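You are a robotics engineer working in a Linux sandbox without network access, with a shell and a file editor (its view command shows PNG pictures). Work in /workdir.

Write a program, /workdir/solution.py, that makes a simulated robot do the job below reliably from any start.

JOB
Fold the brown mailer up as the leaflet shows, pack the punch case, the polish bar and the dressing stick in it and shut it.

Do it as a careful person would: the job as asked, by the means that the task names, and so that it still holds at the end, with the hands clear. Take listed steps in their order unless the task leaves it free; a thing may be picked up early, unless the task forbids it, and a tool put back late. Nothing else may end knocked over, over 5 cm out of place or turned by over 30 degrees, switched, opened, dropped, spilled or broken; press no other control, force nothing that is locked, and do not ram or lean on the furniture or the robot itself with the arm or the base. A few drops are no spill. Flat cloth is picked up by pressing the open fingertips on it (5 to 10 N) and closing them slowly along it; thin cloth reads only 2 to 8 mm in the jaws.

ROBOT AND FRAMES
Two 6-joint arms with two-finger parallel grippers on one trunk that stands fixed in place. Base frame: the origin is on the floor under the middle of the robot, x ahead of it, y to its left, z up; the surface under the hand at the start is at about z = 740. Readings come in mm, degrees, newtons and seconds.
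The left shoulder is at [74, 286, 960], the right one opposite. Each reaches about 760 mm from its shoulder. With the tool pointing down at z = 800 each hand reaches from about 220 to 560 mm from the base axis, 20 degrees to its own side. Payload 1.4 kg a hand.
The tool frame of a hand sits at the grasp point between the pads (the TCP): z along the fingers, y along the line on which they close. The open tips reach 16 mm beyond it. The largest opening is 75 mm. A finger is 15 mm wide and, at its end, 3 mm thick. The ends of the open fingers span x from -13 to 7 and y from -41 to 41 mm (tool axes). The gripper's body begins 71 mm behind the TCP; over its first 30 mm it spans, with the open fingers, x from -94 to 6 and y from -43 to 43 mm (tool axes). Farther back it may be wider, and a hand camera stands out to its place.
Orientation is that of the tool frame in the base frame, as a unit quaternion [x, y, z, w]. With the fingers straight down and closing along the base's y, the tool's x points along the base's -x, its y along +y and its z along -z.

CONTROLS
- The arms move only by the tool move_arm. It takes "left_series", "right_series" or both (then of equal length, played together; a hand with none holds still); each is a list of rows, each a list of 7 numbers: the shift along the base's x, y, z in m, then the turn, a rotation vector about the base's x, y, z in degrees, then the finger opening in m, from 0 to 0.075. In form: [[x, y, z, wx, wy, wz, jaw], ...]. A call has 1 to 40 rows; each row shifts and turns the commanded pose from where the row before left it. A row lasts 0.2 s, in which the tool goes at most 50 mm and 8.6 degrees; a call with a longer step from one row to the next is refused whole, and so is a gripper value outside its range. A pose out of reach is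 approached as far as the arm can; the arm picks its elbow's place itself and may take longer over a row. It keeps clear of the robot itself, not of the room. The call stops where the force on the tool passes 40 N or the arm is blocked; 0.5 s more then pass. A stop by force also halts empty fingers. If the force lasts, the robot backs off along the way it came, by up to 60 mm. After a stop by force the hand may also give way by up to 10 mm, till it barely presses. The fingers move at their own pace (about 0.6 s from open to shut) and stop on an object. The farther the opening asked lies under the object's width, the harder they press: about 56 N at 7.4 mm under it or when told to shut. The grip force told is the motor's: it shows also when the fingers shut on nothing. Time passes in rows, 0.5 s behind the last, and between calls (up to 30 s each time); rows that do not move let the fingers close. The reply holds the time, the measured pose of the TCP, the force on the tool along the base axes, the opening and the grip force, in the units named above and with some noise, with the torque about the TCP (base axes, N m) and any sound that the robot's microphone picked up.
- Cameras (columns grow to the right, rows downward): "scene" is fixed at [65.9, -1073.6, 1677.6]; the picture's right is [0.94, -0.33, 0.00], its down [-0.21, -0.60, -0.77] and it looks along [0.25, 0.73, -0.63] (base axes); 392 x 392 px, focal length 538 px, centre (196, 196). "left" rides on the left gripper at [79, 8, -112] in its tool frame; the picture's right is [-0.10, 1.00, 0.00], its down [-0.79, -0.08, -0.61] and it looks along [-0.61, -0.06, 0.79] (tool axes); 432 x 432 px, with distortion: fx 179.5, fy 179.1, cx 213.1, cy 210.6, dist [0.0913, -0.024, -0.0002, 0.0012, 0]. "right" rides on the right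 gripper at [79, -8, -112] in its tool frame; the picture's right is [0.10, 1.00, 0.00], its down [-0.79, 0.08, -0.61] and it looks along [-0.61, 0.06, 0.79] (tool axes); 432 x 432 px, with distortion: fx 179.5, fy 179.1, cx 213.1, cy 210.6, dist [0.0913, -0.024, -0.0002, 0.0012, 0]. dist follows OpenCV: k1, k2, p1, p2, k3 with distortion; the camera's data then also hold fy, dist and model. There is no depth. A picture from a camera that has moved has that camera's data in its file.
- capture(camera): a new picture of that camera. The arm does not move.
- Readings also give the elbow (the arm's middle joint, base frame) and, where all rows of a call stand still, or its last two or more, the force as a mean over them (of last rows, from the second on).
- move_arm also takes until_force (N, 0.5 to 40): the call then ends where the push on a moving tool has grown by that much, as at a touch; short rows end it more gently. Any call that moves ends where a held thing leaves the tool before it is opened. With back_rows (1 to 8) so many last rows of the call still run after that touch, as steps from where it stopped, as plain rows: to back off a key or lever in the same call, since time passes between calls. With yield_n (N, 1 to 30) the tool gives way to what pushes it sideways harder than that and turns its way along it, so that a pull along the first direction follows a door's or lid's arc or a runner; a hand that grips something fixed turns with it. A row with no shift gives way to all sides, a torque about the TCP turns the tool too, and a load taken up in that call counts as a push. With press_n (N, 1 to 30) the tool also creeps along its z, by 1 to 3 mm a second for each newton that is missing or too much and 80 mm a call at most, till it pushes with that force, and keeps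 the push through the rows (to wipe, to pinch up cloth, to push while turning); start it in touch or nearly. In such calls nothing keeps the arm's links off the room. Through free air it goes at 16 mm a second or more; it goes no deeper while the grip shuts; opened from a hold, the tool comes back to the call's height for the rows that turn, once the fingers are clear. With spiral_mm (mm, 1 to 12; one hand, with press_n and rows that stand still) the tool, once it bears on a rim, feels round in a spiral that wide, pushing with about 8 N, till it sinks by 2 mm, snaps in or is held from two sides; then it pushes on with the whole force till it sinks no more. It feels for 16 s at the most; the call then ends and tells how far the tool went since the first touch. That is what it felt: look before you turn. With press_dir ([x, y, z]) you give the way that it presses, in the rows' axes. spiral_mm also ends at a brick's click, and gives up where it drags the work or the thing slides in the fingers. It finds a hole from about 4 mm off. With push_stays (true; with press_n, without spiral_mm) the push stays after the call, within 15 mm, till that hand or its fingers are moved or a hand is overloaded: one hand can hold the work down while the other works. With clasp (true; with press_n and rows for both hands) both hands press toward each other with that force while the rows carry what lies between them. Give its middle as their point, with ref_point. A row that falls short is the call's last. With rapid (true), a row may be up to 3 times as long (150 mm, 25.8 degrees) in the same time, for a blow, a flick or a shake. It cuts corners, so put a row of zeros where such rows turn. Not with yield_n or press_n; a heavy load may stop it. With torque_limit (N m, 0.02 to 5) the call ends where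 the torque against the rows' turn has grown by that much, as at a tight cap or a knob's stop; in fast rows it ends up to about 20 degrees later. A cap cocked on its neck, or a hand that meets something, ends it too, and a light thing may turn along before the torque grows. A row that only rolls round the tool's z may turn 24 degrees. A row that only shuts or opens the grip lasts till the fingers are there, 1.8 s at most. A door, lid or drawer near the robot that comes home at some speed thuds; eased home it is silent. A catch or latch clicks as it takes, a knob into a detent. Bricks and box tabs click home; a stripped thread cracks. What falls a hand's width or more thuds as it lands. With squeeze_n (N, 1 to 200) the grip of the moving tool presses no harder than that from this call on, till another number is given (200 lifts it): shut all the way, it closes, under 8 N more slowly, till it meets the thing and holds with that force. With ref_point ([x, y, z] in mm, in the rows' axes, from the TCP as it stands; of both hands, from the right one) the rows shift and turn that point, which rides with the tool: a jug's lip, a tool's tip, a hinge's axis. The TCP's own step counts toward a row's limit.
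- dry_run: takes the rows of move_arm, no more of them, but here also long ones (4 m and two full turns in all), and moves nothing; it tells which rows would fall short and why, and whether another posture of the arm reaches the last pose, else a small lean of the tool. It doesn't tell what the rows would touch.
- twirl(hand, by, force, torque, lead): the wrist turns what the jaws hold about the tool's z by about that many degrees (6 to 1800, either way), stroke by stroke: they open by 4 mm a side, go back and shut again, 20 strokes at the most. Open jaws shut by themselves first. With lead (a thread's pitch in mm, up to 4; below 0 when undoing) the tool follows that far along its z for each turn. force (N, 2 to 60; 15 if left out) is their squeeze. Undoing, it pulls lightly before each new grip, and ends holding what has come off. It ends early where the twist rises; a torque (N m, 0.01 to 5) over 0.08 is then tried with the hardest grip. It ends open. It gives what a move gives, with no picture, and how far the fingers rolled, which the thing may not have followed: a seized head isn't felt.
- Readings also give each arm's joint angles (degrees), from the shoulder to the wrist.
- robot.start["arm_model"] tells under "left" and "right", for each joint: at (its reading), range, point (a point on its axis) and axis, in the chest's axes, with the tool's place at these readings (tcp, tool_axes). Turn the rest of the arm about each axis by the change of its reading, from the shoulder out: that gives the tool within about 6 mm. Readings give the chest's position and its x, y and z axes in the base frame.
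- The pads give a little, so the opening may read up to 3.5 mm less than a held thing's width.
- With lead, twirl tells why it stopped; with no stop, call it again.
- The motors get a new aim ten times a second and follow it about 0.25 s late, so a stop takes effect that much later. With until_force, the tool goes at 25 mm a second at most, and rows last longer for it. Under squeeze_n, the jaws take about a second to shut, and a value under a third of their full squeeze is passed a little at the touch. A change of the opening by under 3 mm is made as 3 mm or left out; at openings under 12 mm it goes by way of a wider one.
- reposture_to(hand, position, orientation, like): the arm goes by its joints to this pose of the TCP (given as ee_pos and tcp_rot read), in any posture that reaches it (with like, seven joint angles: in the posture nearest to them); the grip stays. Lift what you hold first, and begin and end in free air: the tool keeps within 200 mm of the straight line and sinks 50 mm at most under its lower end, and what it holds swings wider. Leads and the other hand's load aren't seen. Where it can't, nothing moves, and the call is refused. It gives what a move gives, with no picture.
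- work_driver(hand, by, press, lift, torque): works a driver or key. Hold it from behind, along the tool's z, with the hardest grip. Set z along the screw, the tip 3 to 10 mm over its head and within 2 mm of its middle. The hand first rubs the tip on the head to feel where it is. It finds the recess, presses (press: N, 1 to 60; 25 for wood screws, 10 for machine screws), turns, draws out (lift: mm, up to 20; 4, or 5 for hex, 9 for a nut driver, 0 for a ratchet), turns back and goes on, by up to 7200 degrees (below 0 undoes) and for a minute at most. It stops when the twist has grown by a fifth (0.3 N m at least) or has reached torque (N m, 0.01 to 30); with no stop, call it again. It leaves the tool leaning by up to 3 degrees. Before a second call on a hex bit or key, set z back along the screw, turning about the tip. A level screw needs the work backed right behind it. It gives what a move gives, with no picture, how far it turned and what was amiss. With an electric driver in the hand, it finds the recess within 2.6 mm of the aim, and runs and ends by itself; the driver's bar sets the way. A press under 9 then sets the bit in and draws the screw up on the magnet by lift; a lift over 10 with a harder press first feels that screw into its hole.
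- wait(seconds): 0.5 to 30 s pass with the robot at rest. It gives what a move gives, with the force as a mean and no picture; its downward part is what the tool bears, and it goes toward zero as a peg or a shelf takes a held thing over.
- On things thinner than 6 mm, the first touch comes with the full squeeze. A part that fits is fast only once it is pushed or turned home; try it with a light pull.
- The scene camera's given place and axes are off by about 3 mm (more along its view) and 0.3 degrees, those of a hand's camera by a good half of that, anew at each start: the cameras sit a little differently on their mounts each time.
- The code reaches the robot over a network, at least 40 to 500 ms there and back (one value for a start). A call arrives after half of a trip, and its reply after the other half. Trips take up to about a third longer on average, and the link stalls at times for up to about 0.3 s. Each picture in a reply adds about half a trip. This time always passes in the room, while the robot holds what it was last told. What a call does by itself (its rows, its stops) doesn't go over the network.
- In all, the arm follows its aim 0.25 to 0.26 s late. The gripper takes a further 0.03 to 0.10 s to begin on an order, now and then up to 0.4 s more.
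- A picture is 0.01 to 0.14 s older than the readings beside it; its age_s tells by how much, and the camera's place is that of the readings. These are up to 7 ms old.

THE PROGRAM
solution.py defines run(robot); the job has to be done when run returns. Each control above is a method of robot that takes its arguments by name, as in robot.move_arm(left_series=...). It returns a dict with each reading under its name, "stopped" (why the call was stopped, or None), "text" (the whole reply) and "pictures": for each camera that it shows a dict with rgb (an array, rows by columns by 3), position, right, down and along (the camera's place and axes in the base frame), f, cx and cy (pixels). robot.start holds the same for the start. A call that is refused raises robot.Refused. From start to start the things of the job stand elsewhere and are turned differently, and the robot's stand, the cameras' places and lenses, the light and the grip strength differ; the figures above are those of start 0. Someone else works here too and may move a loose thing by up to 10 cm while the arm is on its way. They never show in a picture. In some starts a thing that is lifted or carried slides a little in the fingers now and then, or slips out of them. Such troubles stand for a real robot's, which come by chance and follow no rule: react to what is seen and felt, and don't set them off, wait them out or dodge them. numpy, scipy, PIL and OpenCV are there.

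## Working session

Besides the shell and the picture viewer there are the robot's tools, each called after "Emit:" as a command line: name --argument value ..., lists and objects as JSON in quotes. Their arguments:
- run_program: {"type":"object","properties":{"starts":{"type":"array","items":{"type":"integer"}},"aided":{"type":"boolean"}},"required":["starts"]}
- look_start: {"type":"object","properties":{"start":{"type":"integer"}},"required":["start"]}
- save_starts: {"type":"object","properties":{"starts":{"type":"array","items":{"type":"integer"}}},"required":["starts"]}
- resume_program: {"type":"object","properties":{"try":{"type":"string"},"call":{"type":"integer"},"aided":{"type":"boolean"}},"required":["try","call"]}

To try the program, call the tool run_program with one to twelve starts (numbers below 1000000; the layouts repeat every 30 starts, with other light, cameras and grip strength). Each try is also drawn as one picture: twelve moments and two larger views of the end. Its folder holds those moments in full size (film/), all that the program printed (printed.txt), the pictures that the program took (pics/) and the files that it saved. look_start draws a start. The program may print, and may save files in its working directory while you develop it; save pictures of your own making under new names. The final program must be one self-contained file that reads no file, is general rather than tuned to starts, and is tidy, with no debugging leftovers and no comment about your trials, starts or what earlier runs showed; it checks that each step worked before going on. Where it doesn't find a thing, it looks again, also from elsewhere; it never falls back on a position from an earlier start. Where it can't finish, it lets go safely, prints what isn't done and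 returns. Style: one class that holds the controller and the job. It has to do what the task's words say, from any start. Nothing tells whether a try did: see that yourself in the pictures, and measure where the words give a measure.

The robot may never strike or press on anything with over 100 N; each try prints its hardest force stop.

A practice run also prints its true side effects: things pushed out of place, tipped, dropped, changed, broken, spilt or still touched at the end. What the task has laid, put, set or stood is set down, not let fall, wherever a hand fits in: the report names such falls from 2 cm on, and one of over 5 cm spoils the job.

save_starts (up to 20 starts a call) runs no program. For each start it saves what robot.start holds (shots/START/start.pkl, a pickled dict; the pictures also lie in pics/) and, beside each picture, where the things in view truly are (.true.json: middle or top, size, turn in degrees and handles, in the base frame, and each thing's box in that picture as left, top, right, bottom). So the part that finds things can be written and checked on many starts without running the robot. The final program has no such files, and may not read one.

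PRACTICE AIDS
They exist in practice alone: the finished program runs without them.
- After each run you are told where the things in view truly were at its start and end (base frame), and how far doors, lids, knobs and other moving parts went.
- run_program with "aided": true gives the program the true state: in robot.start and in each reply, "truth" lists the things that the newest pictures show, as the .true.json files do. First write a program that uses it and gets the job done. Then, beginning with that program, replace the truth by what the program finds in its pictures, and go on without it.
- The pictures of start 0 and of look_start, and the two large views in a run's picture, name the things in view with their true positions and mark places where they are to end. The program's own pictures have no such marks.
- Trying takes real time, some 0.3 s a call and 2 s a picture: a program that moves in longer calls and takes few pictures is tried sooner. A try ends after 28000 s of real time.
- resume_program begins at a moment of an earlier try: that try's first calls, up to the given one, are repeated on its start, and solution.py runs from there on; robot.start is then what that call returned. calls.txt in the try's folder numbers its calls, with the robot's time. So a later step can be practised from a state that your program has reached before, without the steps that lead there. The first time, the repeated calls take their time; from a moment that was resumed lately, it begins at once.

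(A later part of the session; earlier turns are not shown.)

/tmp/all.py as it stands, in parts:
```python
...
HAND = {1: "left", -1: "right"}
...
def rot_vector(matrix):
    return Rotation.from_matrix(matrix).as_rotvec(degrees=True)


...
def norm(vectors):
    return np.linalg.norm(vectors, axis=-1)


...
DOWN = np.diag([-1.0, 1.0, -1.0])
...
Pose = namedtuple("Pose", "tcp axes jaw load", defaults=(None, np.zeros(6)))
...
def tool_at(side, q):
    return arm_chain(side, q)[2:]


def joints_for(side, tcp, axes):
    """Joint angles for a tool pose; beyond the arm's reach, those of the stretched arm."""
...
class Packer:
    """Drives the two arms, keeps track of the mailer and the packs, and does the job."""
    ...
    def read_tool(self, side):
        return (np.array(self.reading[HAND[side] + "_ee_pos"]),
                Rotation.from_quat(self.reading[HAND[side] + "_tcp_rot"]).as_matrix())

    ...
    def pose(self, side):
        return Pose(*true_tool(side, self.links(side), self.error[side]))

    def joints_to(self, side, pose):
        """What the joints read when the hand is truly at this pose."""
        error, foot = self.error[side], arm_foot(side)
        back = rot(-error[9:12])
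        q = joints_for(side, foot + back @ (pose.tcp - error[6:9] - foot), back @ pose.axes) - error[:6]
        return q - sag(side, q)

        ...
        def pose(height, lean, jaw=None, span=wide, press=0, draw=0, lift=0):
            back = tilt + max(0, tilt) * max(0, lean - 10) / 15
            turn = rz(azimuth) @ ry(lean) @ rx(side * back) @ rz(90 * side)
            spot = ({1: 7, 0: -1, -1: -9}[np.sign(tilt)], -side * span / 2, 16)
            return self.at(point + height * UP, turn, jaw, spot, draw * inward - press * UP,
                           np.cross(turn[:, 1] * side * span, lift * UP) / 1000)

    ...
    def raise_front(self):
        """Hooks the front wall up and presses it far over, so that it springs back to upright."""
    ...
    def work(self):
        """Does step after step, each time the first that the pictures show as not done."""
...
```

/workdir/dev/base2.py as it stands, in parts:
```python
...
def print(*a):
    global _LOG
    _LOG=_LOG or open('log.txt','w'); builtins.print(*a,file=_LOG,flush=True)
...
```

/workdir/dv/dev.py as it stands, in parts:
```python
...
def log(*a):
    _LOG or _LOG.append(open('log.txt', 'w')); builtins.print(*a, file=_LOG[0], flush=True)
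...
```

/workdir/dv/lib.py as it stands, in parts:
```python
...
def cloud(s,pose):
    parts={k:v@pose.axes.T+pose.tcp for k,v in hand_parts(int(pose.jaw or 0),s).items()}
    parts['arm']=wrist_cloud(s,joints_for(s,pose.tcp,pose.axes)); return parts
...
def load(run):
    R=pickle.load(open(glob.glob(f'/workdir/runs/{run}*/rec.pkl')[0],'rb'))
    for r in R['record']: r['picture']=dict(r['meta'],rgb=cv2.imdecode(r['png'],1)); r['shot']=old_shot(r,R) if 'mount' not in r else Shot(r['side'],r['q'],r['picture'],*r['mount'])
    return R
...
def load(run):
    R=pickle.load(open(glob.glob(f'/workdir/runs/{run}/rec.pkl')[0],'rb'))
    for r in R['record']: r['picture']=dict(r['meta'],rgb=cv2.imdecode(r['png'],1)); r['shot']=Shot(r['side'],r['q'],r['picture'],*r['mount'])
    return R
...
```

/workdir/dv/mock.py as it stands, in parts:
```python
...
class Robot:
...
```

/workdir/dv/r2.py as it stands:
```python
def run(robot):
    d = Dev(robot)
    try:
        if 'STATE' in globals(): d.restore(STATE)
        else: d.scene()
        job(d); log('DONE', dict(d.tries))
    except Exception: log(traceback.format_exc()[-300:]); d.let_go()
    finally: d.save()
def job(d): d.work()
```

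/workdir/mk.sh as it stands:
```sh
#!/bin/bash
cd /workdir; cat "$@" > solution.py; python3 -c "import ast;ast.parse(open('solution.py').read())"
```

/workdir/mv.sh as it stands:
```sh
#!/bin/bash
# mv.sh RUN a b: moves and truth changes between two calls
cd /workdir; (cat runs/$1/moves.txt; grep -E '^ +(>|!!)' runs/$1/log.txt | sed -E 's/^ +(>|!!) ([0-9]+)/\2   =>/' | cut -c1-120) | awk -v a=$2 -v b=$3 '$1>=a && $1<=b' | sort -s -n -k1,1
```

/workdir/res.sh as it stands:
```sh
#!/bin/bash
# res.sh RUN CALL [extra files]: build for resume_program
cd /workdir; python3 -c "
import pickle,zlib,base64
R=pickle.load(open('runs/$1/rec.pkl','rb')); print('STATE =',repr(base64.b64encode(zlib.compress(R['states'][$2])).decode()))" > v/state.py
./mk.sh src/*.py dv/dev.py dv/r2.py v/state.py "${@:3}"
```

```bash
cd /workdir && for a in "114_start53 192 209" "114_start54 144 183" "114_start56 145 162"; do echo "--- $a"; ./mv.sh $a | cut -c1-170 | grep -v both_to; done; python3 - <<'EOF'
import pickle,glob
for d in sorted(glob.glob('/workdir/runs/114*')+glob.glob('/workdir/runs/10[38]*')):
    R=pickle.load(open(d+'/rec.pkl','rb')); print(d[14:],R['lead'],{k:v.round().tolist() for k,v in R['stations'].items()})
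EOF
```

```text
--- 114_start53 192 209
192 raise_front:1045 r at[-100 -68 96] e[-1. -1.3 -2.9] r[0 0 0] F[-4 -1 0] j75.0/0 l at[20 110 130] e[0.7 0.3 1.9] r[0 0 0] F[1 0 1] j0.0/43
193 raise_front:1046 r at[-100 -68 18] e[2.8 2.6 -1.9] r[0 0 0] F[-1 -1 2] j75.0/0
194 hold_down:933 l at[36 -5 117] e[0. 3.3 -0.5] r[0 0 0] F[-3 4 2] j0.0/42
195 hold_down:934 l at[36 -5 10] e[-0.1 0.5 -2.8] r[0 0 0] F[-2 3 2] j0.0/43
196 settle:784 l at[36 -5 10] e[0.5 -0.7 1.2] r[0 0 0] F[-1 2 0] j0.0/42
197 hold_down:936 l at[36 -5 2] e[-1.9 6.4 -3. ] r[2 0 0] F[-1 0 20] j0.0/42
198 settle:784 r at[-100 -68 18] e[-0.2 0.4 -0.6] r[0 0 0] F[0 1 1] j75.0/0
199 raise_front:1049 r at[-100 -68 6] e[-0.9 -1.3 -0.2] r[0 0 0] F[-3 2 2] j75.0/0
200 raise_front:1050 r at[-93 -68 6] e[2. -1.6 -1.9] r[0 0 0] F[-5 1 1] j75.0/1
201 raise_front:1051 r at[-53 -68 60] e[-2.7 -2.1 2. ] r[0 1 0] F[-5 1 2] j28.5/1
201   => front=81
202 raise_front:1052 r at[-4 -68 44] e[5.7 -2.2 -0.3] r[0 -1 0] F[-9 -1 4] j28.5/2
202   => front=136
203 raise_front:1053 r at[-3 -68 43] e[-6.9 -4.6 -7.8] r[-1 1 0] F[0 1 4] j28.5/0
204 raise_front:1054 l at[36 -5 117] e[2.2 2. 1.6] r[0 0 0] F[4 -6 -2] j0.0/42
204   => front=128 m=[395 -31  24]
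205 raise_front:1055 r at[8 -68 27] e[-38.3 -13.4 -26.6] r[-3 8 1] F[-4 1 13] j27.8/0
205   => front=94 m=[402 -27  26]
206 raise_front:1056 r at[-12 -68 51] e[-7.2 -7.8 -10. ] r[-2 2 0] F[3 0 -1] j28.1/0
206   => front=75 m=[424 -17  30]
207 raise_front:1057 r at[-58 -68 131] e[-1. -3.3 1.1] r[0 0 0] F[-1 0 -3] j28.1/0
207   => front=70
--- 114_start54 144 183
144 raise_front:1045 r at[-100 -68 96] e[0.2 -0.3 0.3] r[0 0 0] F[3 -1 0] j75.0/0 l at[20 110 130] e[-0.3 0.4 -0.5] r[0 0 0] F[2 -1 0] j0.0/41
145 raise_front:1046 r at[-100 -68 18] e[0.7 0.4 0.1] r[0 0 0] F[-1 0 2] j75.0/0
146 hold_down:933 l at[36 -5 117] e[1.5 0.7 -0.4] r[0 0 0] F[-2 5 1] j0.0/41
147 hold_down:934 l at[36 -5 10] e[-1.5 -0.2 0.6] r[0 0 0] F[1 -1 2] j0.0/42
148 settle:784 l at[36 -5 10] e[1. -0.6 -1.1] r[0 0 0] F[0 1 1] j0.0/42
149 settle:784 l at[36 -5 10] e[-1. 1.2 -0.8] r[0 0 0] F[-1 2 0] j0.0/42
150 settle:784 l at[36 -5 10] e[0.5 -1.1 0.6] r[0 0 0] F[0 1 1] j0.0/42
151 hold_down:936 l at[36 -5 2] e[-1.8 5.7 -6.1] r[2 0 0] F[0 0 21] j0.0/41
152 raise_front:1049 r at[-100 -68 6] e[-0.2 -0.2 -0.8] r[0 0 0] F[0 0 2] j75.0/0
153 raise_front:1050 r at[-93 -68 6] e[-2.3 0.5 -1.3] r[0 0 0] F[2 0 0] j75.0/0
153   => ['stopped in row 3 (left hand): the force on the tool passed its limit at 40 N (the readings are from after the
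154 grip:787 r at[-95 -67 5] e[1.9 -0.4 -0.3] r[0 0 0] F[1 -1 0] j75.0/0
155 let_go:1616 r at[-95 -67 95] e[1.7 -0.8 1.4] r[0 -1 0] F[-1 0 -4] j75.0/0
156 grip:787 l at[35 -6 3] e[0.6 -9.2 8.2] r[-3 0 -1] F[1 0 1] j24.8/0
157 let_go:1616 l at[34 49 74] e[-1.1 7.5 -6.2] r[2 0 0] F[0 -3 -2] j25.0/0
168 raise_front:1045 r at[-101 -68 95] e[0.2 -1.2 0.3] r[0 -1 0] F[2 -1 0] j75.0/0 l at[20 110 130] e[0.9 -0.2 0.6] r[0 0 0] F[1 -2 0] j0.0/46
169 raise_front:1046 r at[-101 -68 17] e[-0.1 -1.7 0.4] r[0 0 0] F[-3 0 3] j75.0/0
170 hold_down:933 l at[36 -5 117] e[0.4 1.5 -1.4] r[0 0 0] F[0 3 0] j0.0/46
171 hold_down:934 l at[36 -5 10] e[-1. 0.4 -0.4] r[0 0 0] F[1 -1 2] j0.0/46
172 hold_down:936 l at[36 -5 2] e[-3.8 8.2 -6.2] r[2 0 0] F[0 0 20] j0.0/46
173 raise_front:1049 r at[-101 -68 5] e[-0.5 -0.7 -0.7] r[0 0 0] F[-1 0 2] j75.0/0
174 raise_front:1050 r at[-93 -68 5] e[1. -2.1 -1.3] r[-1 0 0] F[-6 0 0] j75.0/0
175 raise_front:1051 r at[-53 -68 60] e[-0.9 -1.2 -0.4] r[-1 0 0] F[-5 -1 0] j28.6/1
175   => front=84
176 raise_front:1052 r at[-4 -68 44] e[2.8 -1.7 -1.3] r[0 0 0] F[-8 -1 3] j28.7/2
176   => front=136
177 raise_front:1053 r at[-3 -68 43] e[-6.9 -1.2 -7.6] r[-1 2 0] F[0 0 4] j28.5/1
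177   => lfrea=-3 rfrea=-3
178 raise_front:1054 l at[36 -5 117] e[-0.6 0.1 -0. ] r[0 0 0] F[0 1 -2] j0.0/46
179 raise_front:1055 r at[8 -68 27] e[-40.1 -6.3 -25.1] r[-2 8 1] F[-4 1 11] j28.5/5
179   => front=100 m=[349 -34  32]
180 raise_front:1056 r at[-12 -68 51] e[-8.2 -4.2 -8.9] r[-1 2 0] F[4 0 -2] j27.8/0
180   => front=81 m=[363 -22  38]
181 raise_front:1057 r at[-58 -68 131] e[-0.7 -1.9 -1. ] r[0 0 0] F[2 0 -1] j27.7/0
181   => front=76
--- 114_start56 145 162
145 raise_front:1045 r at[-101 -68 95] e[-0. -0.2 -0.8] r[0 0 0] F[1 -1 0] j74.8/0 l at[20 110 130] e[0.7 -0.5 -0.5] r[0 0 0] F[1 0 1] j0.0/45
146 raise_front:1046 r at[-101 -68 17] e[-0.5 -0.2 1.4] r[0 0 0] F[0 0 2] j74.8/0
147 hold_down:933 l at[36 -5 117] e[-0.4 1.3 -1.1] r[0 0 0] F[-2 4 1] j0.0/46
148 hold_down:934 l at[36 -5 10] e[-1.1 0.7 -0.8] r[0 0 0] F[1 -1 1] j0.0/46
149 settle:784 l at[36 -5 10] e[0.9 -1.1 1. ] r[0 0 0] F[-1 2 1] j0.0/46
150 settle:784 l at[36 -5 10] e[0.7 -0.4 0.9] r[0 0 0] F[-1 1 2] j0.0/46
151 hold_down:936 l at[36 -5 2] e[-0.8 5.2 -3.9] r[2 0 0] F[-1 2 21] j0.0/46
152 raise_front:1049 r at[-101 -68 5] e[0.2 -0.7 0.6] r[0 0 0] F[4 0 -1] j74.8/0
153 raise_front:1050 r at[-93 -68 5] e[3.8 -0.8 -0.4] r[0 -1 0] F[-7 0 1] j75.1/1
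154 raise_front:1051 r at[-53 -68 60] e[-4. -0.3 -0.3] r[0 1 0] F[-5 0 0] j27.8/1
154   => front=79
155 raise_front:1052 r at[-4 -68 44] e[6.2 -1. -1.2] r[-1 -1 0] F[-9 1 4] j27.8/2
155   => front=136
156 raise_front:1053 r at[-3 -68 43] e[1. -1. -3.8] r[0 0 0] F[-4 1 6] j27.8/0
156   => lfrea=-4 rfrea=-4
157 raise_front:1054 l at[36 -5 117] e[0.1 0.7 -0. ] r[0 0 0] F[3 -3 0] j0.0/46
158 raise_front:1055 r at[8 -68 27] e[-11.2 -1.4 -0.8] r[-1 2 1] F[-2 0 22] j27.8/1
158   => front=145 lfrea=-17 rfrea=-17
159 raise_front:1056 r at[-12 -68 51] e[-12.8 -1.5 -10.9] r[0 3 1] F[4 0 -2] j27.8/0
159   => front=112 lfrea=-6 rfrea=-6
160 raise_front:1057 r at[-58 -68 131] e[0.6 0.8 0.7] r[0 0 0] F[-2 0 -2] j27.5/0
160   => front=83
103_start41 1 {'front': [327.0, 40.0, -32.0], 'back': [313.0, 45.0, -4.0], 'sides': [390, 0, 0]}
103_start42 1 {'front': [336.0, 40.0, -31.0], 'back': [323.0, 45.0, -4.0], 'sides': [390, 0, 0]}
103_start43 -1 {'front': [372.0, -40.0, 22.0], 'back': [355, -45, 4], 'sides': [390, 0, 0]}
103_start44 1 {'front': [368.0, 40.0, -23.0], 'back': [355, 45, -4], 'sides': [390, 0, 0]}
103_start45 1 {'front': [377.0, 40.0, -22.0], 'back': [355, 45, -4], 'sides': [390, 0, 0]}
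103_start46 -1 {'front': [385.0, -40.0, 22.0], 'back': [355, -45, 4], 'sides': [390, 0, 0]}
103_start47 -1 {'front': [405.0, -40.0, 22.0], 'back': [355, -45, 4], 'sides': [390, 0, 0]}
103_start48 1 {'front': [364.0, 40.0, -24.0], 'back': [355, 45, -4], 'sides': [390, 0, 0]}
108_start48 1 {'front': [364.0, 40.0, -24.0], 'back': [355, 45, -4], 'sides': [390, 0, 0]}
108_start49 1 {'front': [385.0, 40.0, -22.0], 'back': [355, 45, -4], 'sides': [390, 0, 0]}
108_start50 -1 {'front': [340.0, -40.0, 30.0], 'back': [328.0, -45.0, 4.0], 'sides': [390, 0, 0]}
108_start51 -1 {'front': [327.0, -40.0, 32.0], 'back': [313.0, -45.0, 4.0], 'sides': [390, 0, 0]}
108_start52 1 {'front': [364.0, 40.0, -24.0], 'back': [355, 45, -4], 'sides': [390, 0, 0]}
108_start53 -1 {'front': [385.0, -40.0, 22.0], 'back': [355, -45, 4], 'sides': [390, 0, 0]}
114_start48 1 {'front': [364.0, 40.0, -24.0], 'back': [355, 45, -4], 'sides': [390, 0, 0]}
114_start53 -1 {'front': [385.0, -40.0, 22.0], 'back': [355, -45, 4], 'sides': [390, 0, 0]}
114_start54 -1 {'front': [332.0, -40.0, 32.0], 'back': [318.0, -45.0, 4.0], 'sides': [390, 0, 0]}
114_start55 -1 {'front': [322.0, -40.0, 32.0], 'back': [308.0, -45.0, 4.0], 'sides': [390, 0, 0]}
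114_start56 -1 {'front': [382.0, -40.0, 22.0], 'back': [355, -45, 4], 'sides': [390, 0, 0]}
114_start57 1 {'front': [385.0, 40.0, -22.0], 'back': [355, 45, -4], 'sides': [390, 0, 0]}
```

```bash
cd /workdir && sed -n 150,156p runs/114_start54/calls.txt | cut -c1-400; grep -A3 "!! 153" runs/114_start54/log.txt | cut -c1-400; cat runs/114_start54/printed.txt | cut -c1-300; ./mv.sh 114_start48 185 196 | cut -c1-220; ./mv.sh 108_start50 1 400 | grep -B8 -A2 "passed its limit" | cut -c1-200 | head -30
```

```text
150 256.5 s move_arm
151 258.8 s move_arm
152 260.0 s move_arm
153 261.0 s move_arm
154 262.5 s move_arm
155 264.1 s move_arm
156 265.7 s move_arm
   !! 153 ['stopped in row 3 (left hand): the force on the tool passed its limit at 40 N (the readings are from after the ']
   look [327.7 -35.9  30.9] off truth [1.  0.4 0. ] at [328 -36  31]  
== 167 t=280 raise the front wall
   > 175 front=84
Trouble as I raise the front wall: the arm was stopped: stopped in row 3 (left hand): the force on the tool passed its limit at 40 N (the readings are from after the stop); the commanded pose is now the measured one
185 raise_front:1045 l at[-100 68 97] e[1.2 0.2 1.7] r[0 0 0] F[1 1 1] j74.6/0 r at[20 -110 130] e[1.9 0. 1.1] r[0 0 0] F[2 0 1] j0.0/42
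186 raise_front:1046 l at[-100 68 19] e[0.2 0.4 1.7] r[0 0 0] F[0 0 3] j74.6/0
187 hold_down:933 r at[36 5 117] e[-0.2 -0.4 0.2] r[0 0 0] F[-3 -2 1] j0.0/42
188 hold_down:934 r at[36 5 10] e[-0.6 0.1 0.5] r[0 0 0] F[0 0 3] j0.0/42
189 hold_down:936 r at[36 5 2] e[-4.3 3.8 3.4] r[1 1 1] F[0 0 2] j0.0/42
189   => ['stopped in row 8 (right hand): the arm was blocked; the commanded pose is now the measured one']
190 grip:787 r at[32 9 5] e[0.1 5.1 5.3] r[2 0 1] F[0 -1 3] j24.7/0
191 let_go:1616 r at[33 -48 75] e[-4.7 -10. -12.8] r[-3 0 0] F[2 4 -3] j25.0/0
192 grip:787 l at[-101 68 20] e[0. 0. 0.] r[0 0 0] F[0 0 0] j74.6/0
193 let_go:1616 l at[-100 68 110] e[-0.2 0.8 -0.5] r[0 0 0] F[0 0 -2] j74.6/0
194 both_to:806 l at[-56 139 190] e[-0.7 -0.8 -1.6] r[0 0 0] F[-2 -2 0] j74.6/0 r at[101 -208 190] e[-3.9 -9.6 -11.8] r[-2 -1 0] F[-2 -1 -2] j74.9/0
195 both_to:806 l at[-81 171 190] e[-1.5 -0.1 0.4] r[0 0 0] F[3 1 1] j74.6/0 r at[108 -248 190] e[-0.7 -0.3 -1. ] r[0 0 0] F[2 0 1] j74.9/0
159 both_to:806 l at[139 187 190] e[-0.2 -1. 1.1] r[0 0 0] F[-1 0 0] j74.8/0 r at[-38 -149 190] e[0. -0.5 -0.5] r[0 0 0] F[-2 2 0] j75.1/0
162 raise_front:1044 r at[-101 -68 94] e[1.3 0.4 1. ] r[0 0 0] F[0 -1 0] j75.1/0 l at[20 110 130] e[0.4 -0.2 0.7] r[0 0 0] F[1 -1 0] j0.0/29
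163 raise_front:1045 r at[-101 -68 16] e[-0.2 0.1 0.6] r[0 0 0] F[-2 0 1] j75.1/0
164 hold_down:933 l at[36 -5 117] e[1.5 1.1 -0.7] r[0 0 0] F[-3 6 1] j0.0/29
165 hold_down:934 l at[36 -5 10] e[-0.6 -0. -0.3] r[0 0 0] F[-1 1 2] j0.0/29
166 hold_down:936 l at[36 -5 2] e[-4.9 6.6 -5.3] r[2 1 0] F[0 0 21] j0.0/29
167 raise_front:1048 r at[-101 -68 4] e[-0.1 -0. -0.1] r[0 0 0] F[0 1 1] j75.1/0
168 raise_front:1049 r at[-93 -68 4] e[-0.2 0.3 0.2] r[0 -1 0] F[1 0 0] j75.1/0
168   => ['stopped in row 3 (left hand): the force on the tool passed its limit at 40 N (the readings are from after the
169 grip:787 r at[-93 -68 5] e[-0.1 0. 0. ] r[0 0 0] F[1 0 -1] j75.1/0
170 let_go:1613 r at[-94 -67 95] e[1.5 -0.9 -0.1] r[0 -1 0] F[0 0 -2] j75.1/0
```

```bash
cd /workdir && cat > v/j2.py <<'EOF'
def job(d):
    orig = d.robot.r.move_arm
    class Tap:
        def __init__(s, r): s.r = r; s.start = r.start; s.Refused = r.Refused
        def __getattr__(s, n):
            def call(**k):
                r = getattr(s.r, n)(**k)
                if n != 'capture': log('  T', n, [len(k.get(h + '_series', [])) for h in ('left', 'right')], r['time'], 'F', r['left_force'], 'M', r['left_moment'], 'q', r['left_joint angles'], 'sent', joints_for(1, *d.sent[1]), r['text'].split('\n')[0][:300] if r['stopped'] else '')
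                return r
            return call
    d.robot.r = Tap(d.robot.r)
    d.raise_front()
EOF
./res.sh 114_start54 143 v/j2.py
```

```text
(no output)
```

Emit:
resume_program --try "runs/114_start54" --call 143 --aided true

```text
start 54: the program ran to its end; ended at 271 s after 15 calls; force stops 0; side effects: none; picture: runs/115_start54/film.png
truly, at the start (base frame, mm): brown mailer middle [322.0, 2.0, 741.0], turned -86.0 degrees; punch case middle [534.0, 263.0, 748.0], turned 150.0 degrees; brown mailer inside top [326.0, 3.0, 743.0], turned -86.0 degrees; polish bar middle [317.0, -302.0, 748.0], turned 153.0 degrees; dressing stick middle [496.0, -345.0, 748.0], turned -1.0 degrees; brown mailer left outer wall middle [314.0, 137.0, 741.0], turned to -0.0 degrees (shut 90.0, open 0.0); brown mailer right inner wall middle [335.0, -211.0, 741.0], turned to 0.0 degrees (shut 90.0, open 0.0); brown mailer left wall top middle [311.0, 177.0, 741.0], turned to 0.0 degrees (shut 90.0, open 0.0); brown mailer right wall top middle [333.0, -172.0, 741.0], turned to 0.0 degrees (shut 90.0, open 0.0); brown mailer left back ear middle [409.0, 129.0, 741.0], turned to 0.0 degrees (shut 90.0, open 0.0); brown mailer left front ear middle [221.0, 118.0, 741.0], turned to -0.0 degrees (shut 90.0, open 0.0); brown mailer left inner wall middle [309.0, 216.0, 741.0], turned to 0.0 degrees (shut 90.0, open 0.0); brown mailer right outer wall middle [330.0, -132.0, 741.0], turned to -0.0 degrees (shut 90.0, open 0.0); brown mailer right front ear middle [236.0, -125.0, 741.0], turned to -0.0 degrees (shut 90.0, open 0.0); brown mailer back wall middle [418.0, 8.0, 741.0], turned to -0.0 degrees (shut 90.0, open 0.0); brown mailer front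 wall middle [227.0, -3.0, 741.0], turned to -0.0 degrees (shut 90.0, open 0.0)
truly, at the end (base frame, mm): brown mailer middle [360.0, -28.0, 742.0], turned -54.0 degrees; punch case middle [546.0, 317.0, 748.0], turned 149.0 degrees; brown mailer inside top [363.0, -26.0, 743.0], turned -54.0 degrees; polish bar middle [314.0, -349.0, 748.0], turned 152.0 degrees; dressing stick middle [496.0, -345.0, 748.0], turned -1.0 degrees; brown mailer front wall middle [305.0, -69.0, 777.0], turned to 75.3 degrees (shut 90.0, open 0.0); brown mailer right front ear middle [377.0, -167.0, 775.0], turned to -1.2 degrees (shut 90.0, open 0.0); brown mailer back wall middle [437.0, 28.0, 742.0], turned to -0.0 degrees (shut 90.0, open 0.0); brown mailer left front ear middle [233.0, 29.0, 775.0], turned to -1.2 degrees (shut 90.0, open 0.0); brown mailer right outer wall middle [440.0, -137.0, 742.0], turned to 0.0 degrees (shut 90.0, open 0.0); brown mailer left outer wall middle [280.0, 80.0, 742.0], turned to 0.0 degrees (shut 90.0, open 0.0); brown mailer right back ear middle [508.0, -70.0, 742.0], turned to 0.1 degrees (shut 90.0, open 0.0); brown mailer left back ear middle [364.0, 125.0, 742.0], turned to 0.1 degrees (shut 90.0, open 0.0); brown mailer right wall top middle [464.0, -169.0, 742.0], turned to -0.1 degrees (shut 90.0, open 0.0); brown mailer lid middle [512.0, 84.0, 742.0], turned to 0.1 degrees (shut 90.0, open 0.0); brown mailer left wall top middle [256.0, 112.0, 742.0], turned to -0.1 degrees (shut 90.0, open 0.0)
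truly, parts that move: brown mailer left outer wall turns from 90 (shut) to 0 (open) degrees: -0 at the start, -0.2 to 0.1 on the way, 0 at the end; brown mailer right inner wall turns from 90 (shut) to 0 (open) degrees: 0 at the start, 0 to 0.1 on the way, 0.1 at the end; brown mailer left wall top turns from 90 (shut) to 0 (open) degrees: 0 at the start, -0.1 to 0 on the way, -0.1 at the end; brown mailer right wall top turns from 90 (shut) to 0 (open) degrees: 0 at the start, -0.1 to 0 on the way, -0.1 at the end; brown mailer left back ear turns from 90 (shut) to 0 (open) degrees: 0 at the start, 0 to 0.1 on the way, 0.1 at the end; brown mailer left front ear turns from 90 (shut) to 0 (open) degrees: -0 at the start, -1.7 to -0 on the way, -1.2 at the end; brown mailer left inner wall turns from 90 (shut) to 0 (open) degrees: 0 at the start, 0 to 0.1 on the way, 0.1 at the end; brown mailer right outer wall turns from 90 (shut) to 0 (open) degrees: -0 at the start, -0.4 to 0.1 on the way, 0 at the end
```

```bash
cd /workdir && cut -c1-260 runs/115_start54/log.txt; cut -c1-150 runs/115_start54/moves.txt | sed -n 6,12p
```

```text
   > 0 front=14 m=[342 -42  31]
  T move_arm [12, 12] 243.8 F [1.5, 0.1, 0.8] M [-0.03, 0.03, -0.03] q [32.6, 1.3, 0.0, 130.2, 23.6, 77.3, 62.4] sent [ 32.8   0.9 130.6  23.2  77.6  62.8] 
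  T move_arm [0, 3] 245.0 F [2.2, -0.2, 0.8] M [0.0, 0.03, -0.07] q [32.7, 1.3, 0.0, 130.2, 23.6, 77.3, 62.4] sent [ 32.8   0.9 130.6  23.2  77.6  62.8] 
  T move_arm [4, 0] 246.4 F [-4.9, 5.3, 0.5] M [0.07, 0.04, -0.02] q [35.9, 19.5, 0.0, 119.3, 3.3, 74.2, 67.9] sent [ 36.1  19.7 119.5   2.5  73.9  68.4] 
  T move_arm [6, 0] 248.2 F [-1.5, 0.9, 3.3] M [0.11, 0.07, -0.01] q [36.1, 37.4, 0.0, 124.9, -20.3, 74.2, 68.3] sent [ 36.   37.6 125.1 -20.4  73.9  68.3] 
  T move_arm [5, 0] 249.9 F [-1.2, 1.3, -0.3] M [-0.01, -0.02, 0.0] q [35.9, 37.5, 0.0, 124.7, -20.4, 74.2, 68.1] sent [ 35.9  37.6 124.5 -20.3  74.3  68.3] 
  T move_arm [8, 0] 252.2 F [-0.7, 1.4, 19.8] M [-0.1, -0.14, -0.01] q [36.2, 39.1, 0.0, 124.9, -20.3, 74.8, 68.0] sent [ 35.9  45.3 128.1  -6.9  82.8  64.5] 
  T move_arm [0, 3] 253.4 F [-0.4, 0.7, 18.7] M [-0.12, 0.0, 0.01] q [36.2, 39.1, 0.0, 124.9, -20.4, 74.8, 68.0] sent [ 35.9  45.3 128.1  -6.9  82.8  64.5] 
  T move_arm [0, 3] 254.6 F [0.4, 0.5, 18.6] M [-0.15, 0.0, 0.03] q [36.2, 39.1, 0.0, 124.9, -20.3, 74.8, 68.0] sent [ 35.9  45.3 128.1  -6.9  82.8  64.5] 
  T move_arm [0, 15] 258.3 F [0.1, 0.9, 19.3] M [-0.08, -0.02, 0.03] q [36.2, 39.1, 0.0, 124.9, -20.3, 74.9, 68.0] sent [ 35.9  45.3 128.1  -6.9  82.8  64.5] 
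   > 152 front=83
  T move_arm [0, 9] 260.7 F [-0.1, 0.3, 18.8] M [-0.17, 0.02, 0.0] q [36.1, 39.1, 0.0, 124.9, -20.4, 74.9, 68.0] sent [ 35.9  45.3 128.1  -6.9  82.8  64.5] 
   > 153 front=136
  T move_arm [0, 3] 261.9 F [0.0, 0.9, 19.1] M [-0.09, -0.06, 0.04] q [36.1, 39.1, 0.0, 124.9, -20.4, 74.9, 68.0] sent [ 35.9  45.3 128.1  -6.9  82.8  64.5] 
  T move_arm [9, 0] 264.4 F [-2.6, 2.1, -2.1] M [-0.03, -0.08, -0.03] q [36.0, 19.6, 0.0, 119.6, 2.5, 74.3, 68.3] sent [ 36.   18.9 119.4   3.1  74.4  68.3] 
  T move_arm [0, 10] 267.0 F [-0.1, 0.6, -1.4] M [-0.03, -0.04, 0.02] q [36.0, 19.6, 0.0, 119.6, 2.6, 74.3, 68.3] sent [ 36.   18.9 119.4   3.1  74.4  68.3] 
   > 156 front=101 m=[350 -37  32]
  T move_arm [0, 7] 269.1 F [0.2, 0.0, -1.3] M [-0.02, 0.0, -0.02] q [36.0, 19.6, 0.0, 119.6, 2.6, 74.3, 68.3] sent [ 36.   18.9 119.4   3.1  74.4  68.3] 
   > 157 front=83 m=[360 -28  36]
  T move_arm [0, 6] 270.9 F [0.1, 0.4, -2.2] M [0.01, -0.03, 0.0] q [36.0, 19.6, 0.0, 119.6, 2.6, 74.3, 68.3] sent [ 36.   18.9 119.4   3.1  74.4  68.3] 
   > 158 front=75
DONE {'move the punch case aside': 1, 'move the polish bar aside': 1, 'take the blank to where I crease the front wall': 2, 'crease the front wall': 1}
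149 hold_down:936 l at[36 -5 2] e[-3.4 6.5 -6.4] r[2 0 0] F[0 2 20] j0.0/41
150 raise_front:1049 r at[-100 -68 6] e[-1.4 -0.6 -1.1] r[0 0 0] F[0 0 1] j75.0/0
151 raise_front:1050 r at[-93 -68 6] e[0.9 -1.6 -2.1] r[0 -1 0] F[-7 0 0] j75.0/0
152 raise_front:1051 r at[-53 -68 60] e[-1.1 -1. 0.1] r[0 0 0] F[-8 0 0] j28.3/2
153 raise_front:1052 r at[-4 -68 44] e[2.9 -1.1 -1.2] r[0 -1 0] F[-10 0 3] j28.3/2
154 raise_front:1053 r at[-3 -68 43] e[-8.7 -1. -7.6] r[-1 2 0] F[-6 -1 4] j28.2/0
155 raise_front:1054 l at[36 -5 117] e[0.6 -0.8 -1.4] r[0 0 0] F[-1 3 -2] j0.0/41
```

```bash
cd /workdir && cat > v/lead.py <<'EOF'
import sys
src=open('/workdir/dv/mock.py').read().split('r=Robot(int')[0]
exec(src)
LEAD={}
class M2(Mock):
    def play(s,steps,squeeze=None): Packer.play(s,steps,squeeze)
    def row_to(s,side,pose):
        row=super().row_to(side,pose); tcp,ax=s.sent[side]; t0,a0=tool_at(side,s.joints_to(side,pose))
        w=[f for f in traceback.extract_stack() if f.filename=='/tmp/all.py' and f.name not in ('work','<lambda>','play','move','travel','grip','both','row_to','<dictcomp>')]
        key=HAND[side][0]+' '+'/'.join(f.name for f in w[-2:]); d=LEAD.setdefault(key,[0,0,999,None])
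        d[0]=max(d[0],norm(tcp-t0)); d[1]=max(d[1],norm(rot_vector(ax@a0.T)))
        if norm(tcp-t0)>25:
            C=cloud(side,Pose(tcp,ax,pose.jaw))
            for k,P in C.items():
                P=P[(abs(P[:,1])<230)&(P[:,2]<900)]
                if len(P) and P[:,0].min()<d[2]: d[2]=P[:,0].min(); d[3]=(k,P[P[:,0].argmin()].round())
        return row
r=Robot(int(sys.argv[1])); m=M2(r); m.work()
print(m.stations)
for k,v in LEAD.items():
    if v[0]>40: print(k,'%.0f mm %.0f deg'%tuple(v[:2]),v[3])
EOF
python3 v/lead.py 27 -1 110; grep -h "out of reach" runs/114_start55/log.txt | head -3 | cut -c1-250; ./mv.sh 114_start55 105 114 | cut -c1-200
```

```text
{'front': array([322., -40.,  32.]), 'back': array([308, -45,   4]), 'sides': array([390,   0,   0])}
l shift_pack/drag_pack 57 mm 10 deg None
l slide_to 45 mm 9 deg ('cam', array([177., 228., 858.]))
r crease_front/pinch 73 mm 14 deg ('cam', array([ 168., -110.,  834.]))
r raise_front 54 mm 8 deg ('cam', array([231., -68., 899.]))
l raise_front 112 mm 21 deg ('cam', array([183.,  49., 810.]))
l raise_front/hold_down 139 mm 26 deg ('cam', array([173.,  59., 803.]))
r raise_back 51 mm 12 deg ('arm', array([ 166., -180.,  894.]))
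r raise_back/pinch 108 mm 19 deg ('arm', array([ 158., -187.,  897.]))
l raise_back 77 mm 16 deg ('rack', array([168., 162., 824.]))
r hold_bottom/hold_down 68 mm 12 deg ('cam', array([217., -65., 828.]))
l fold_ears 51 mm 9 deg ('cam', array([224.,  59., 832.]))
r fold_ears 51 mm 9 deg ('cam', array([224., -59., 832.]))
l hold_bottom/hold_down 68 mm 12 deg ('cam', array([217.,  65., 828.]))
l crease_side/pinch 54 mm 10 deg ('cam', array([199., 131., 821.]))
r crease_side/pinch 54 mm 10 deg ('cam', array([ 199., -131.,  821.]))
r roll_side/press_tabs 100 mm 17 deg ('cam', array([ 192., -124.,  798.]))
l roll_side/press_tabs 100 mm 17 deg ('cam', array([192., 124., 798.]))
r seat_side/press_tabs 100 mm 17 deg ('cam', array([ 193., -125.,  798.]))
l hold_wall/hold_down 52 mm 10 deg ('cam', array([277., 208., 865.]))
   !! 109 ["right hand out of reach, approached as far as the arm can: row 7 (row 7: the arm would meet the robot's body; "]
   !! 128 ["right hand out of reach, approached as far as the arm can: row 7 (row 7: the arm would meet the robot's body; "]
   !! 129 ["right hand out of reach, approached as far as the arm can: row 1 (row 1: the arm would meet the robot's body; "]
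105 crease_front:1023 r at[-97 -68 110] e[0.8 0.1 0.2] r[0 0 0] F[-1 -1 -1] j74.9/0
106 pinch:965 r at[-99 -68 29] e[-0.5 1.2 0.5] r[0 0 0] F[3 1 0] j74.9/0
107 pinch:966 r at[-99 -68 7] e[-1.1 1.1 0.8] r[0 0 0] F[0 0 1] j74.9/0
108 settle:784 r at[-99 -68 7] e[-0.5 0. -1.3] r[0 0 0] F[-2 1 1] j74.9/0
109 pinch:968 r at[-99 -68 -1] e[-5.3 1.2 -0.7] r[0 1 0] F[1 0 19] j74.9/0
109   => ["right hand out of reach, approached as far as the arm can: row 7 (row 7: the arm would meet the robot's body;
110 pinch:969 r at[-96 -68 0] e[-2.4 3.9 0.1] r[1 -2 0] F[1 0 4] j68.9/0
110   => ['stopped in row 3 (right hand): the force on the tool passed its limit at 43 N (the readings are from after th
111 grip:787 r at[-98 -64 0] e[-1.5 0.1 -0.3] r[0 0 0] F[0 -1 6] j74.9/0
112 let_go:1616 r at[-101 -66 90] e[-9.2 -2.2 -5.8] r[-1 1 0] F[1 1 -2] j74.9/0
113 grip:787 l at[160 176 190] e[0. 0.1 0. ] r[0 0 0] F[0 0 0] j75.1/0
114 let_go:1616 l at[177 226 263] e[-0.7 1. -0.4] r[0 0 0] F[-3 -1 -2] j75.1/0
```

```bash
cd /workdir && cat > v/j2.py <<'EOF'
def job(d):
    def ok(side, tcp, axes):
        t0, a0 = d.read_tool(side)
        r = d.robot.r.dry_run(**{HAND[side] + '_series': [[*((tcp - t0) / 1000), *rot_vector(axes @ a0.T), 0.07]]})
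        return r['text']
    first = True
    for y in (0, -60, -110, -150, -190, -230):
        out = []
        for z in (700, 800):
            lo, hi = 150, 330
            for _ in range(6):
                mid = (lo + hi) / 2; t = ok(-1, np.array([mid, y, z]), DOWN)
                if first: log(t[:300])
                if 'body' in t or 'short' in t and 'no row' not in t.lower(): lo = mid; why = t[:0]
                else: hi = mid
            first = False
            out.append((z, round(hi)))
        log(y, out)
EOF
./res.sh 114_start55 104 v/j2.py
```

```text
(no output)
```

Emit:
resume_program --try "runs/114_start55" --call 104 --aided true

```text
start 55: the program ran to its end; ended at 184 s after 72 calls; force stops 0; side effects: none; picture: runs/116_start55/film.png
truly, at the start (base frame, mm): brown mailer middle [303.0, -76.0, 741.0], turned -75.0 degrees; punch case middle [492.0, 243.0, 748.0], turned 135.0 degrees; brown mailer inside top [306.0, -74.0, 743.0], turned -75.0 degrees; polish bar middle [370.0, -390.0, 748.0], turned 115.0 degrees; dressing stick middle [581.0, -337.0, 748.0], turned -24.0 degrees; brown mailer left outer wall middle [268.0, 55.0, 741.0], turned to -0.0 degrees (shut 90.0, open 0.0); brown mailer left wall top middle [258.0, 94.0, 741.0], turned to 0.0 degrees (shut 90.0, open 0.0); brown mailer left back ear middle [363.0, 66.0, 741.0], turned to 0.0 degrees (shut 90.0, open 0.0); brown mailer left front ear middle [181.0, 18.0, 741.0], turned to -0.0 degrees (shut 90.0, open 0.0); brown mailer left inner wall middle [248.0, 132.0, 741.0], turned to 0.0 degrees (shut 90.0, open 0.0); brown mailer back wall middle [395.0, -51.0, 741.0], turned to -0.0 degrees (shut 90.0, open 0.0); brown mailer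 front wall middle [210.0, -100.0, 741.0], turned to -0.0 degrees (shut 90.0, open 0.0); brown mailer right inner wall middle [357.0, -283.0, 741.0], turned to 0.0 degrees (shut 90.0, open 0.0); brown mailer right wall top middle [347.0, -245.0, 741.0], turned to 0.0 degrees (shut 90.0, open 0.0); brown mailer right outer wall middle [337.0, -206.0, 741.0], turned to -0.0 degrees (shut 90.0, open 0.0); brown mailer left lid wing middle [457.0, 83.0, 741.0], turned to 0.0 degrees (shut 90.0, open 0.0)
truly, at the end (base frame, mm): brown mailer middle [321.0, -47.0, 742.0], turned -61.0 degrees; punch case middle [546.0, 288.0, 748.0], turned 135.0 degrees; brown mailer inside top [324.0, -45.0, 743.0], turned -61.0 degrees; polish bar middle [370.0, -390.0, 748.0], turned 115.0 degrees; dressing stick middle [542.0, -335.0, 748.0], turned -24.0 degrees; brown mailer right wall top middle [405.0, -201.0, 742.0], turned to -0.1 degrees (shut 90.0, open 0.0); brown mailer right outer wall middle [386.0, -166.0, 742.0], turned to -0.0 degrees (shut 90.0, open 0.0); brown mailer right inner wall middle [424.0, -235.0, 741.0], turned to 0.1 degrees (shut 90.0, open 0.0); brown mailer right front ear middle [297.0, -199.0, 742.0], turned to 0.0 degrees (shut 90.0, open 0.0); brown mailer left lid wing middle [432.0, 144.0, 742.0], turned to 0.0 degrees (shut 90.0, open 0.0); brown mailer left back ear middle [345.0, 104.0, 742.0], turned to 0.0 degrees (shut 90.0, open 0.0); brown mailer right back ear middle [462.0, -109.0, 742.0], turned to 0.0 degrees (shut 90.0, open 0.0); brown mailer left wall top middle [237.0, 106.0, 742.0], turned to -0.1 degrees (shut 90.0, open 0.0); brown mailer left inner wall middle [218.0, 140.0, 742.0], turned to 0.1 degrees (shut 90.0, open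 0.0); brown mailer left outer wall middle [256.0, 71.0, 742.0], turned to -0.0 degrees (shut 90.0, open 0.0); brown mailer front wall middle [237.0, -93.0, 742.0], turned to 0.1 degrees (shut 90.0, open 0.0)
truly, parts that move: brown mailer left outer wall turns from 90 (shut) to 0 (open) degrees: -0 at the start, -0 to -0 on the way, -0 at the end; brown mailer left wall top turns from 90 (shut) to 0 (open) degrees: 0 at the start, -0.1 to 0 on the way, -0.1 at the end; brown mailer left back ear turns from 90 (shut) to 0 (open) degrees: 0 at the start, 0 to 0 on the way, 0 at the end; brown mailer left front ear turns from 90 (shut) to 0 (open) degrees: -0 at the start, -0 to -0 on the way, 0 at the end; brown mailer left inner wall turns from 90 (shut) to 0 (open) degrees: 0 at the start, 0 to 0.1 on the way, 0.1 at the end; brown mailer back wall turns from 90 (shut) to 0 (open) degrees: -0 at the start, -0 to -0 on the way, -0 at the end; brown mailer front wall turns from 90 (shut) to 0 (open) degrees: -0 at the start, -0 to 0.1 on the way, 0.1 at the end; brown mailer right inner wall turns from 90 (shut) to 0 (open) degrees: 0 at the start, 0 to 0.1 on the way, 0.1 at the end
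```

```bash
cd /workdir && cut -c1-330 runs/116_start55/log.txt
```

```text
   > 0 m=[321 -47  29]
right hand would fall short: row 1 (row 1: the arm would meet the robot's body; short by 62.0 mm and 6.0 degrees; no clear posture reaches the last pose from here; it does with the tool turned by [-11.0, 11.0, 0.0] degrees about the base axes)
every row is in reach
right hand would fall short: row 1 (row 1: the arm would meet the robot's body; short by 6.0 mm and 1.0 degrees; no clear posture reaches the last pose from here; it does with the tool turned by [-11.0, 11.0, 0.0] degrees about the base axes)
every row is in reach
every row is in reach
every row is in reach
0 [(700, 265), (800, 170)]
-60 [(700, 265), (800, 167)]
-110 [(700, 262), (800, 167)]
-150 [(700, 262), (800, 167)]
-190 [(700, 262), (800, 170)]
-230 [(700, 262), (800, 184)]
DONE {'move the punch case aside': 1, 'move the dressing stick aside': 1, 'take the blank to where I crease the front wall': 1}
```

View /workdir/runs/116_start55/film.png

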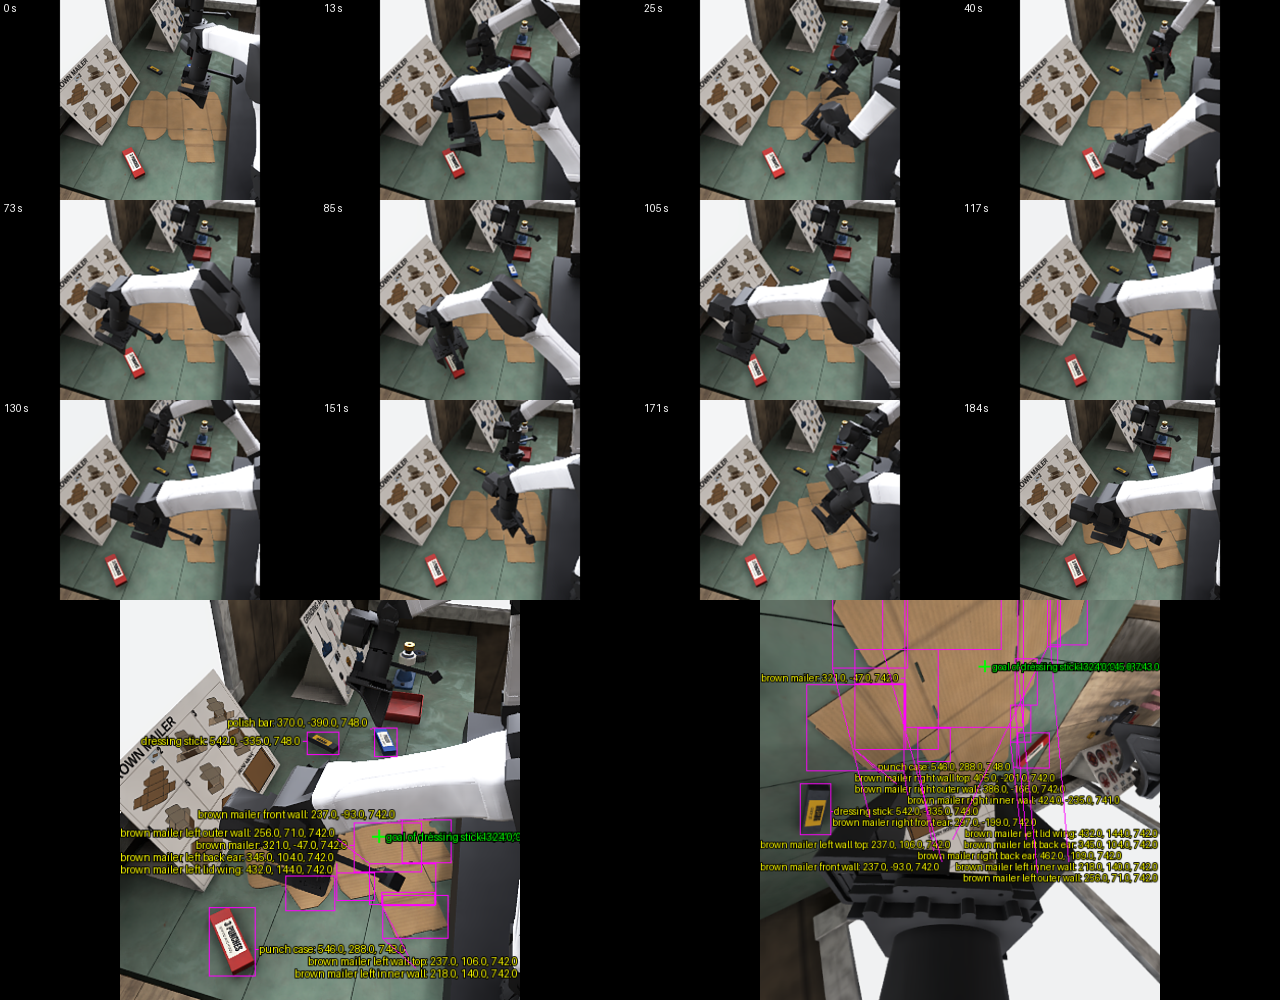

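```bash
cd /workdir && python3 - <<'EOF'
import json,glob,numpy as np
for n in range(30):
    T={}
    for f in glob.glob(f'/workdir/shots/{n}/pics/*.true.json'):
        for t in json.load(open(f))['things']: T.setdefault(t['name'],t)
    o=[(k,[round(x) for x in t['centre']],t.get('size'),t.get('yaw')) for k,t in T.items() if 'mailer' not in k and k not in('punch case','polish bar','dressing stick')]
    m=T['brown mailer']; print(n,[round(x) for x in m['centre'][:2]],round((m['yaw']+270)%360-180),o)
EOF
```

```text
0 [332, -8] 21 []
1 [345, 160] -12 []
2 [352, -17] -26 []
3 [311, -48] 21 []
4 [308, -28] -21 []
5 [363, -21] -8 []
6 [295, -35] -8 []
7 [411, -13] 28 []
8 [284, 53] 14 []
9 [335, 39] 18 []
10 [312, -49] 11 []
11 [298, 42] -21 []
12 [291, 63] -4 []
13 [325, 58] 27 [('scrap tray', [395, -470, 755], [130.0, 120.0, 30.0], -88.0), ('new grindstone', [415, -660, 821], [56.0, 56.0, 25.0], -90.0)]
14 [306, 80] -14 []
15 [276, 70] -1 []
16 [328, -41] 1 []
17 [416, 8] 7 []
18 [293, 83] -14 []
19 [307, 64] -16 [('scrap tray', [395, -470, 755], [130.0, 120.0, 30.0], -88.0), ('new grindstone', [415, -660, 821], [56.0, 56.0, 25.0], -90.0)]
20 [243, -102] 4 []
21 [263, -93] 17 []
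22 [303, -13] -31 []
23 [328, 20] 14 []
24 [322, 2] 4 []
25 [303, -76] 15 []
26 [368, 44] 27 []
27 [372, 45] 1 []
28 [327, -48] -8 []
29 [402, 20] -11 []
```

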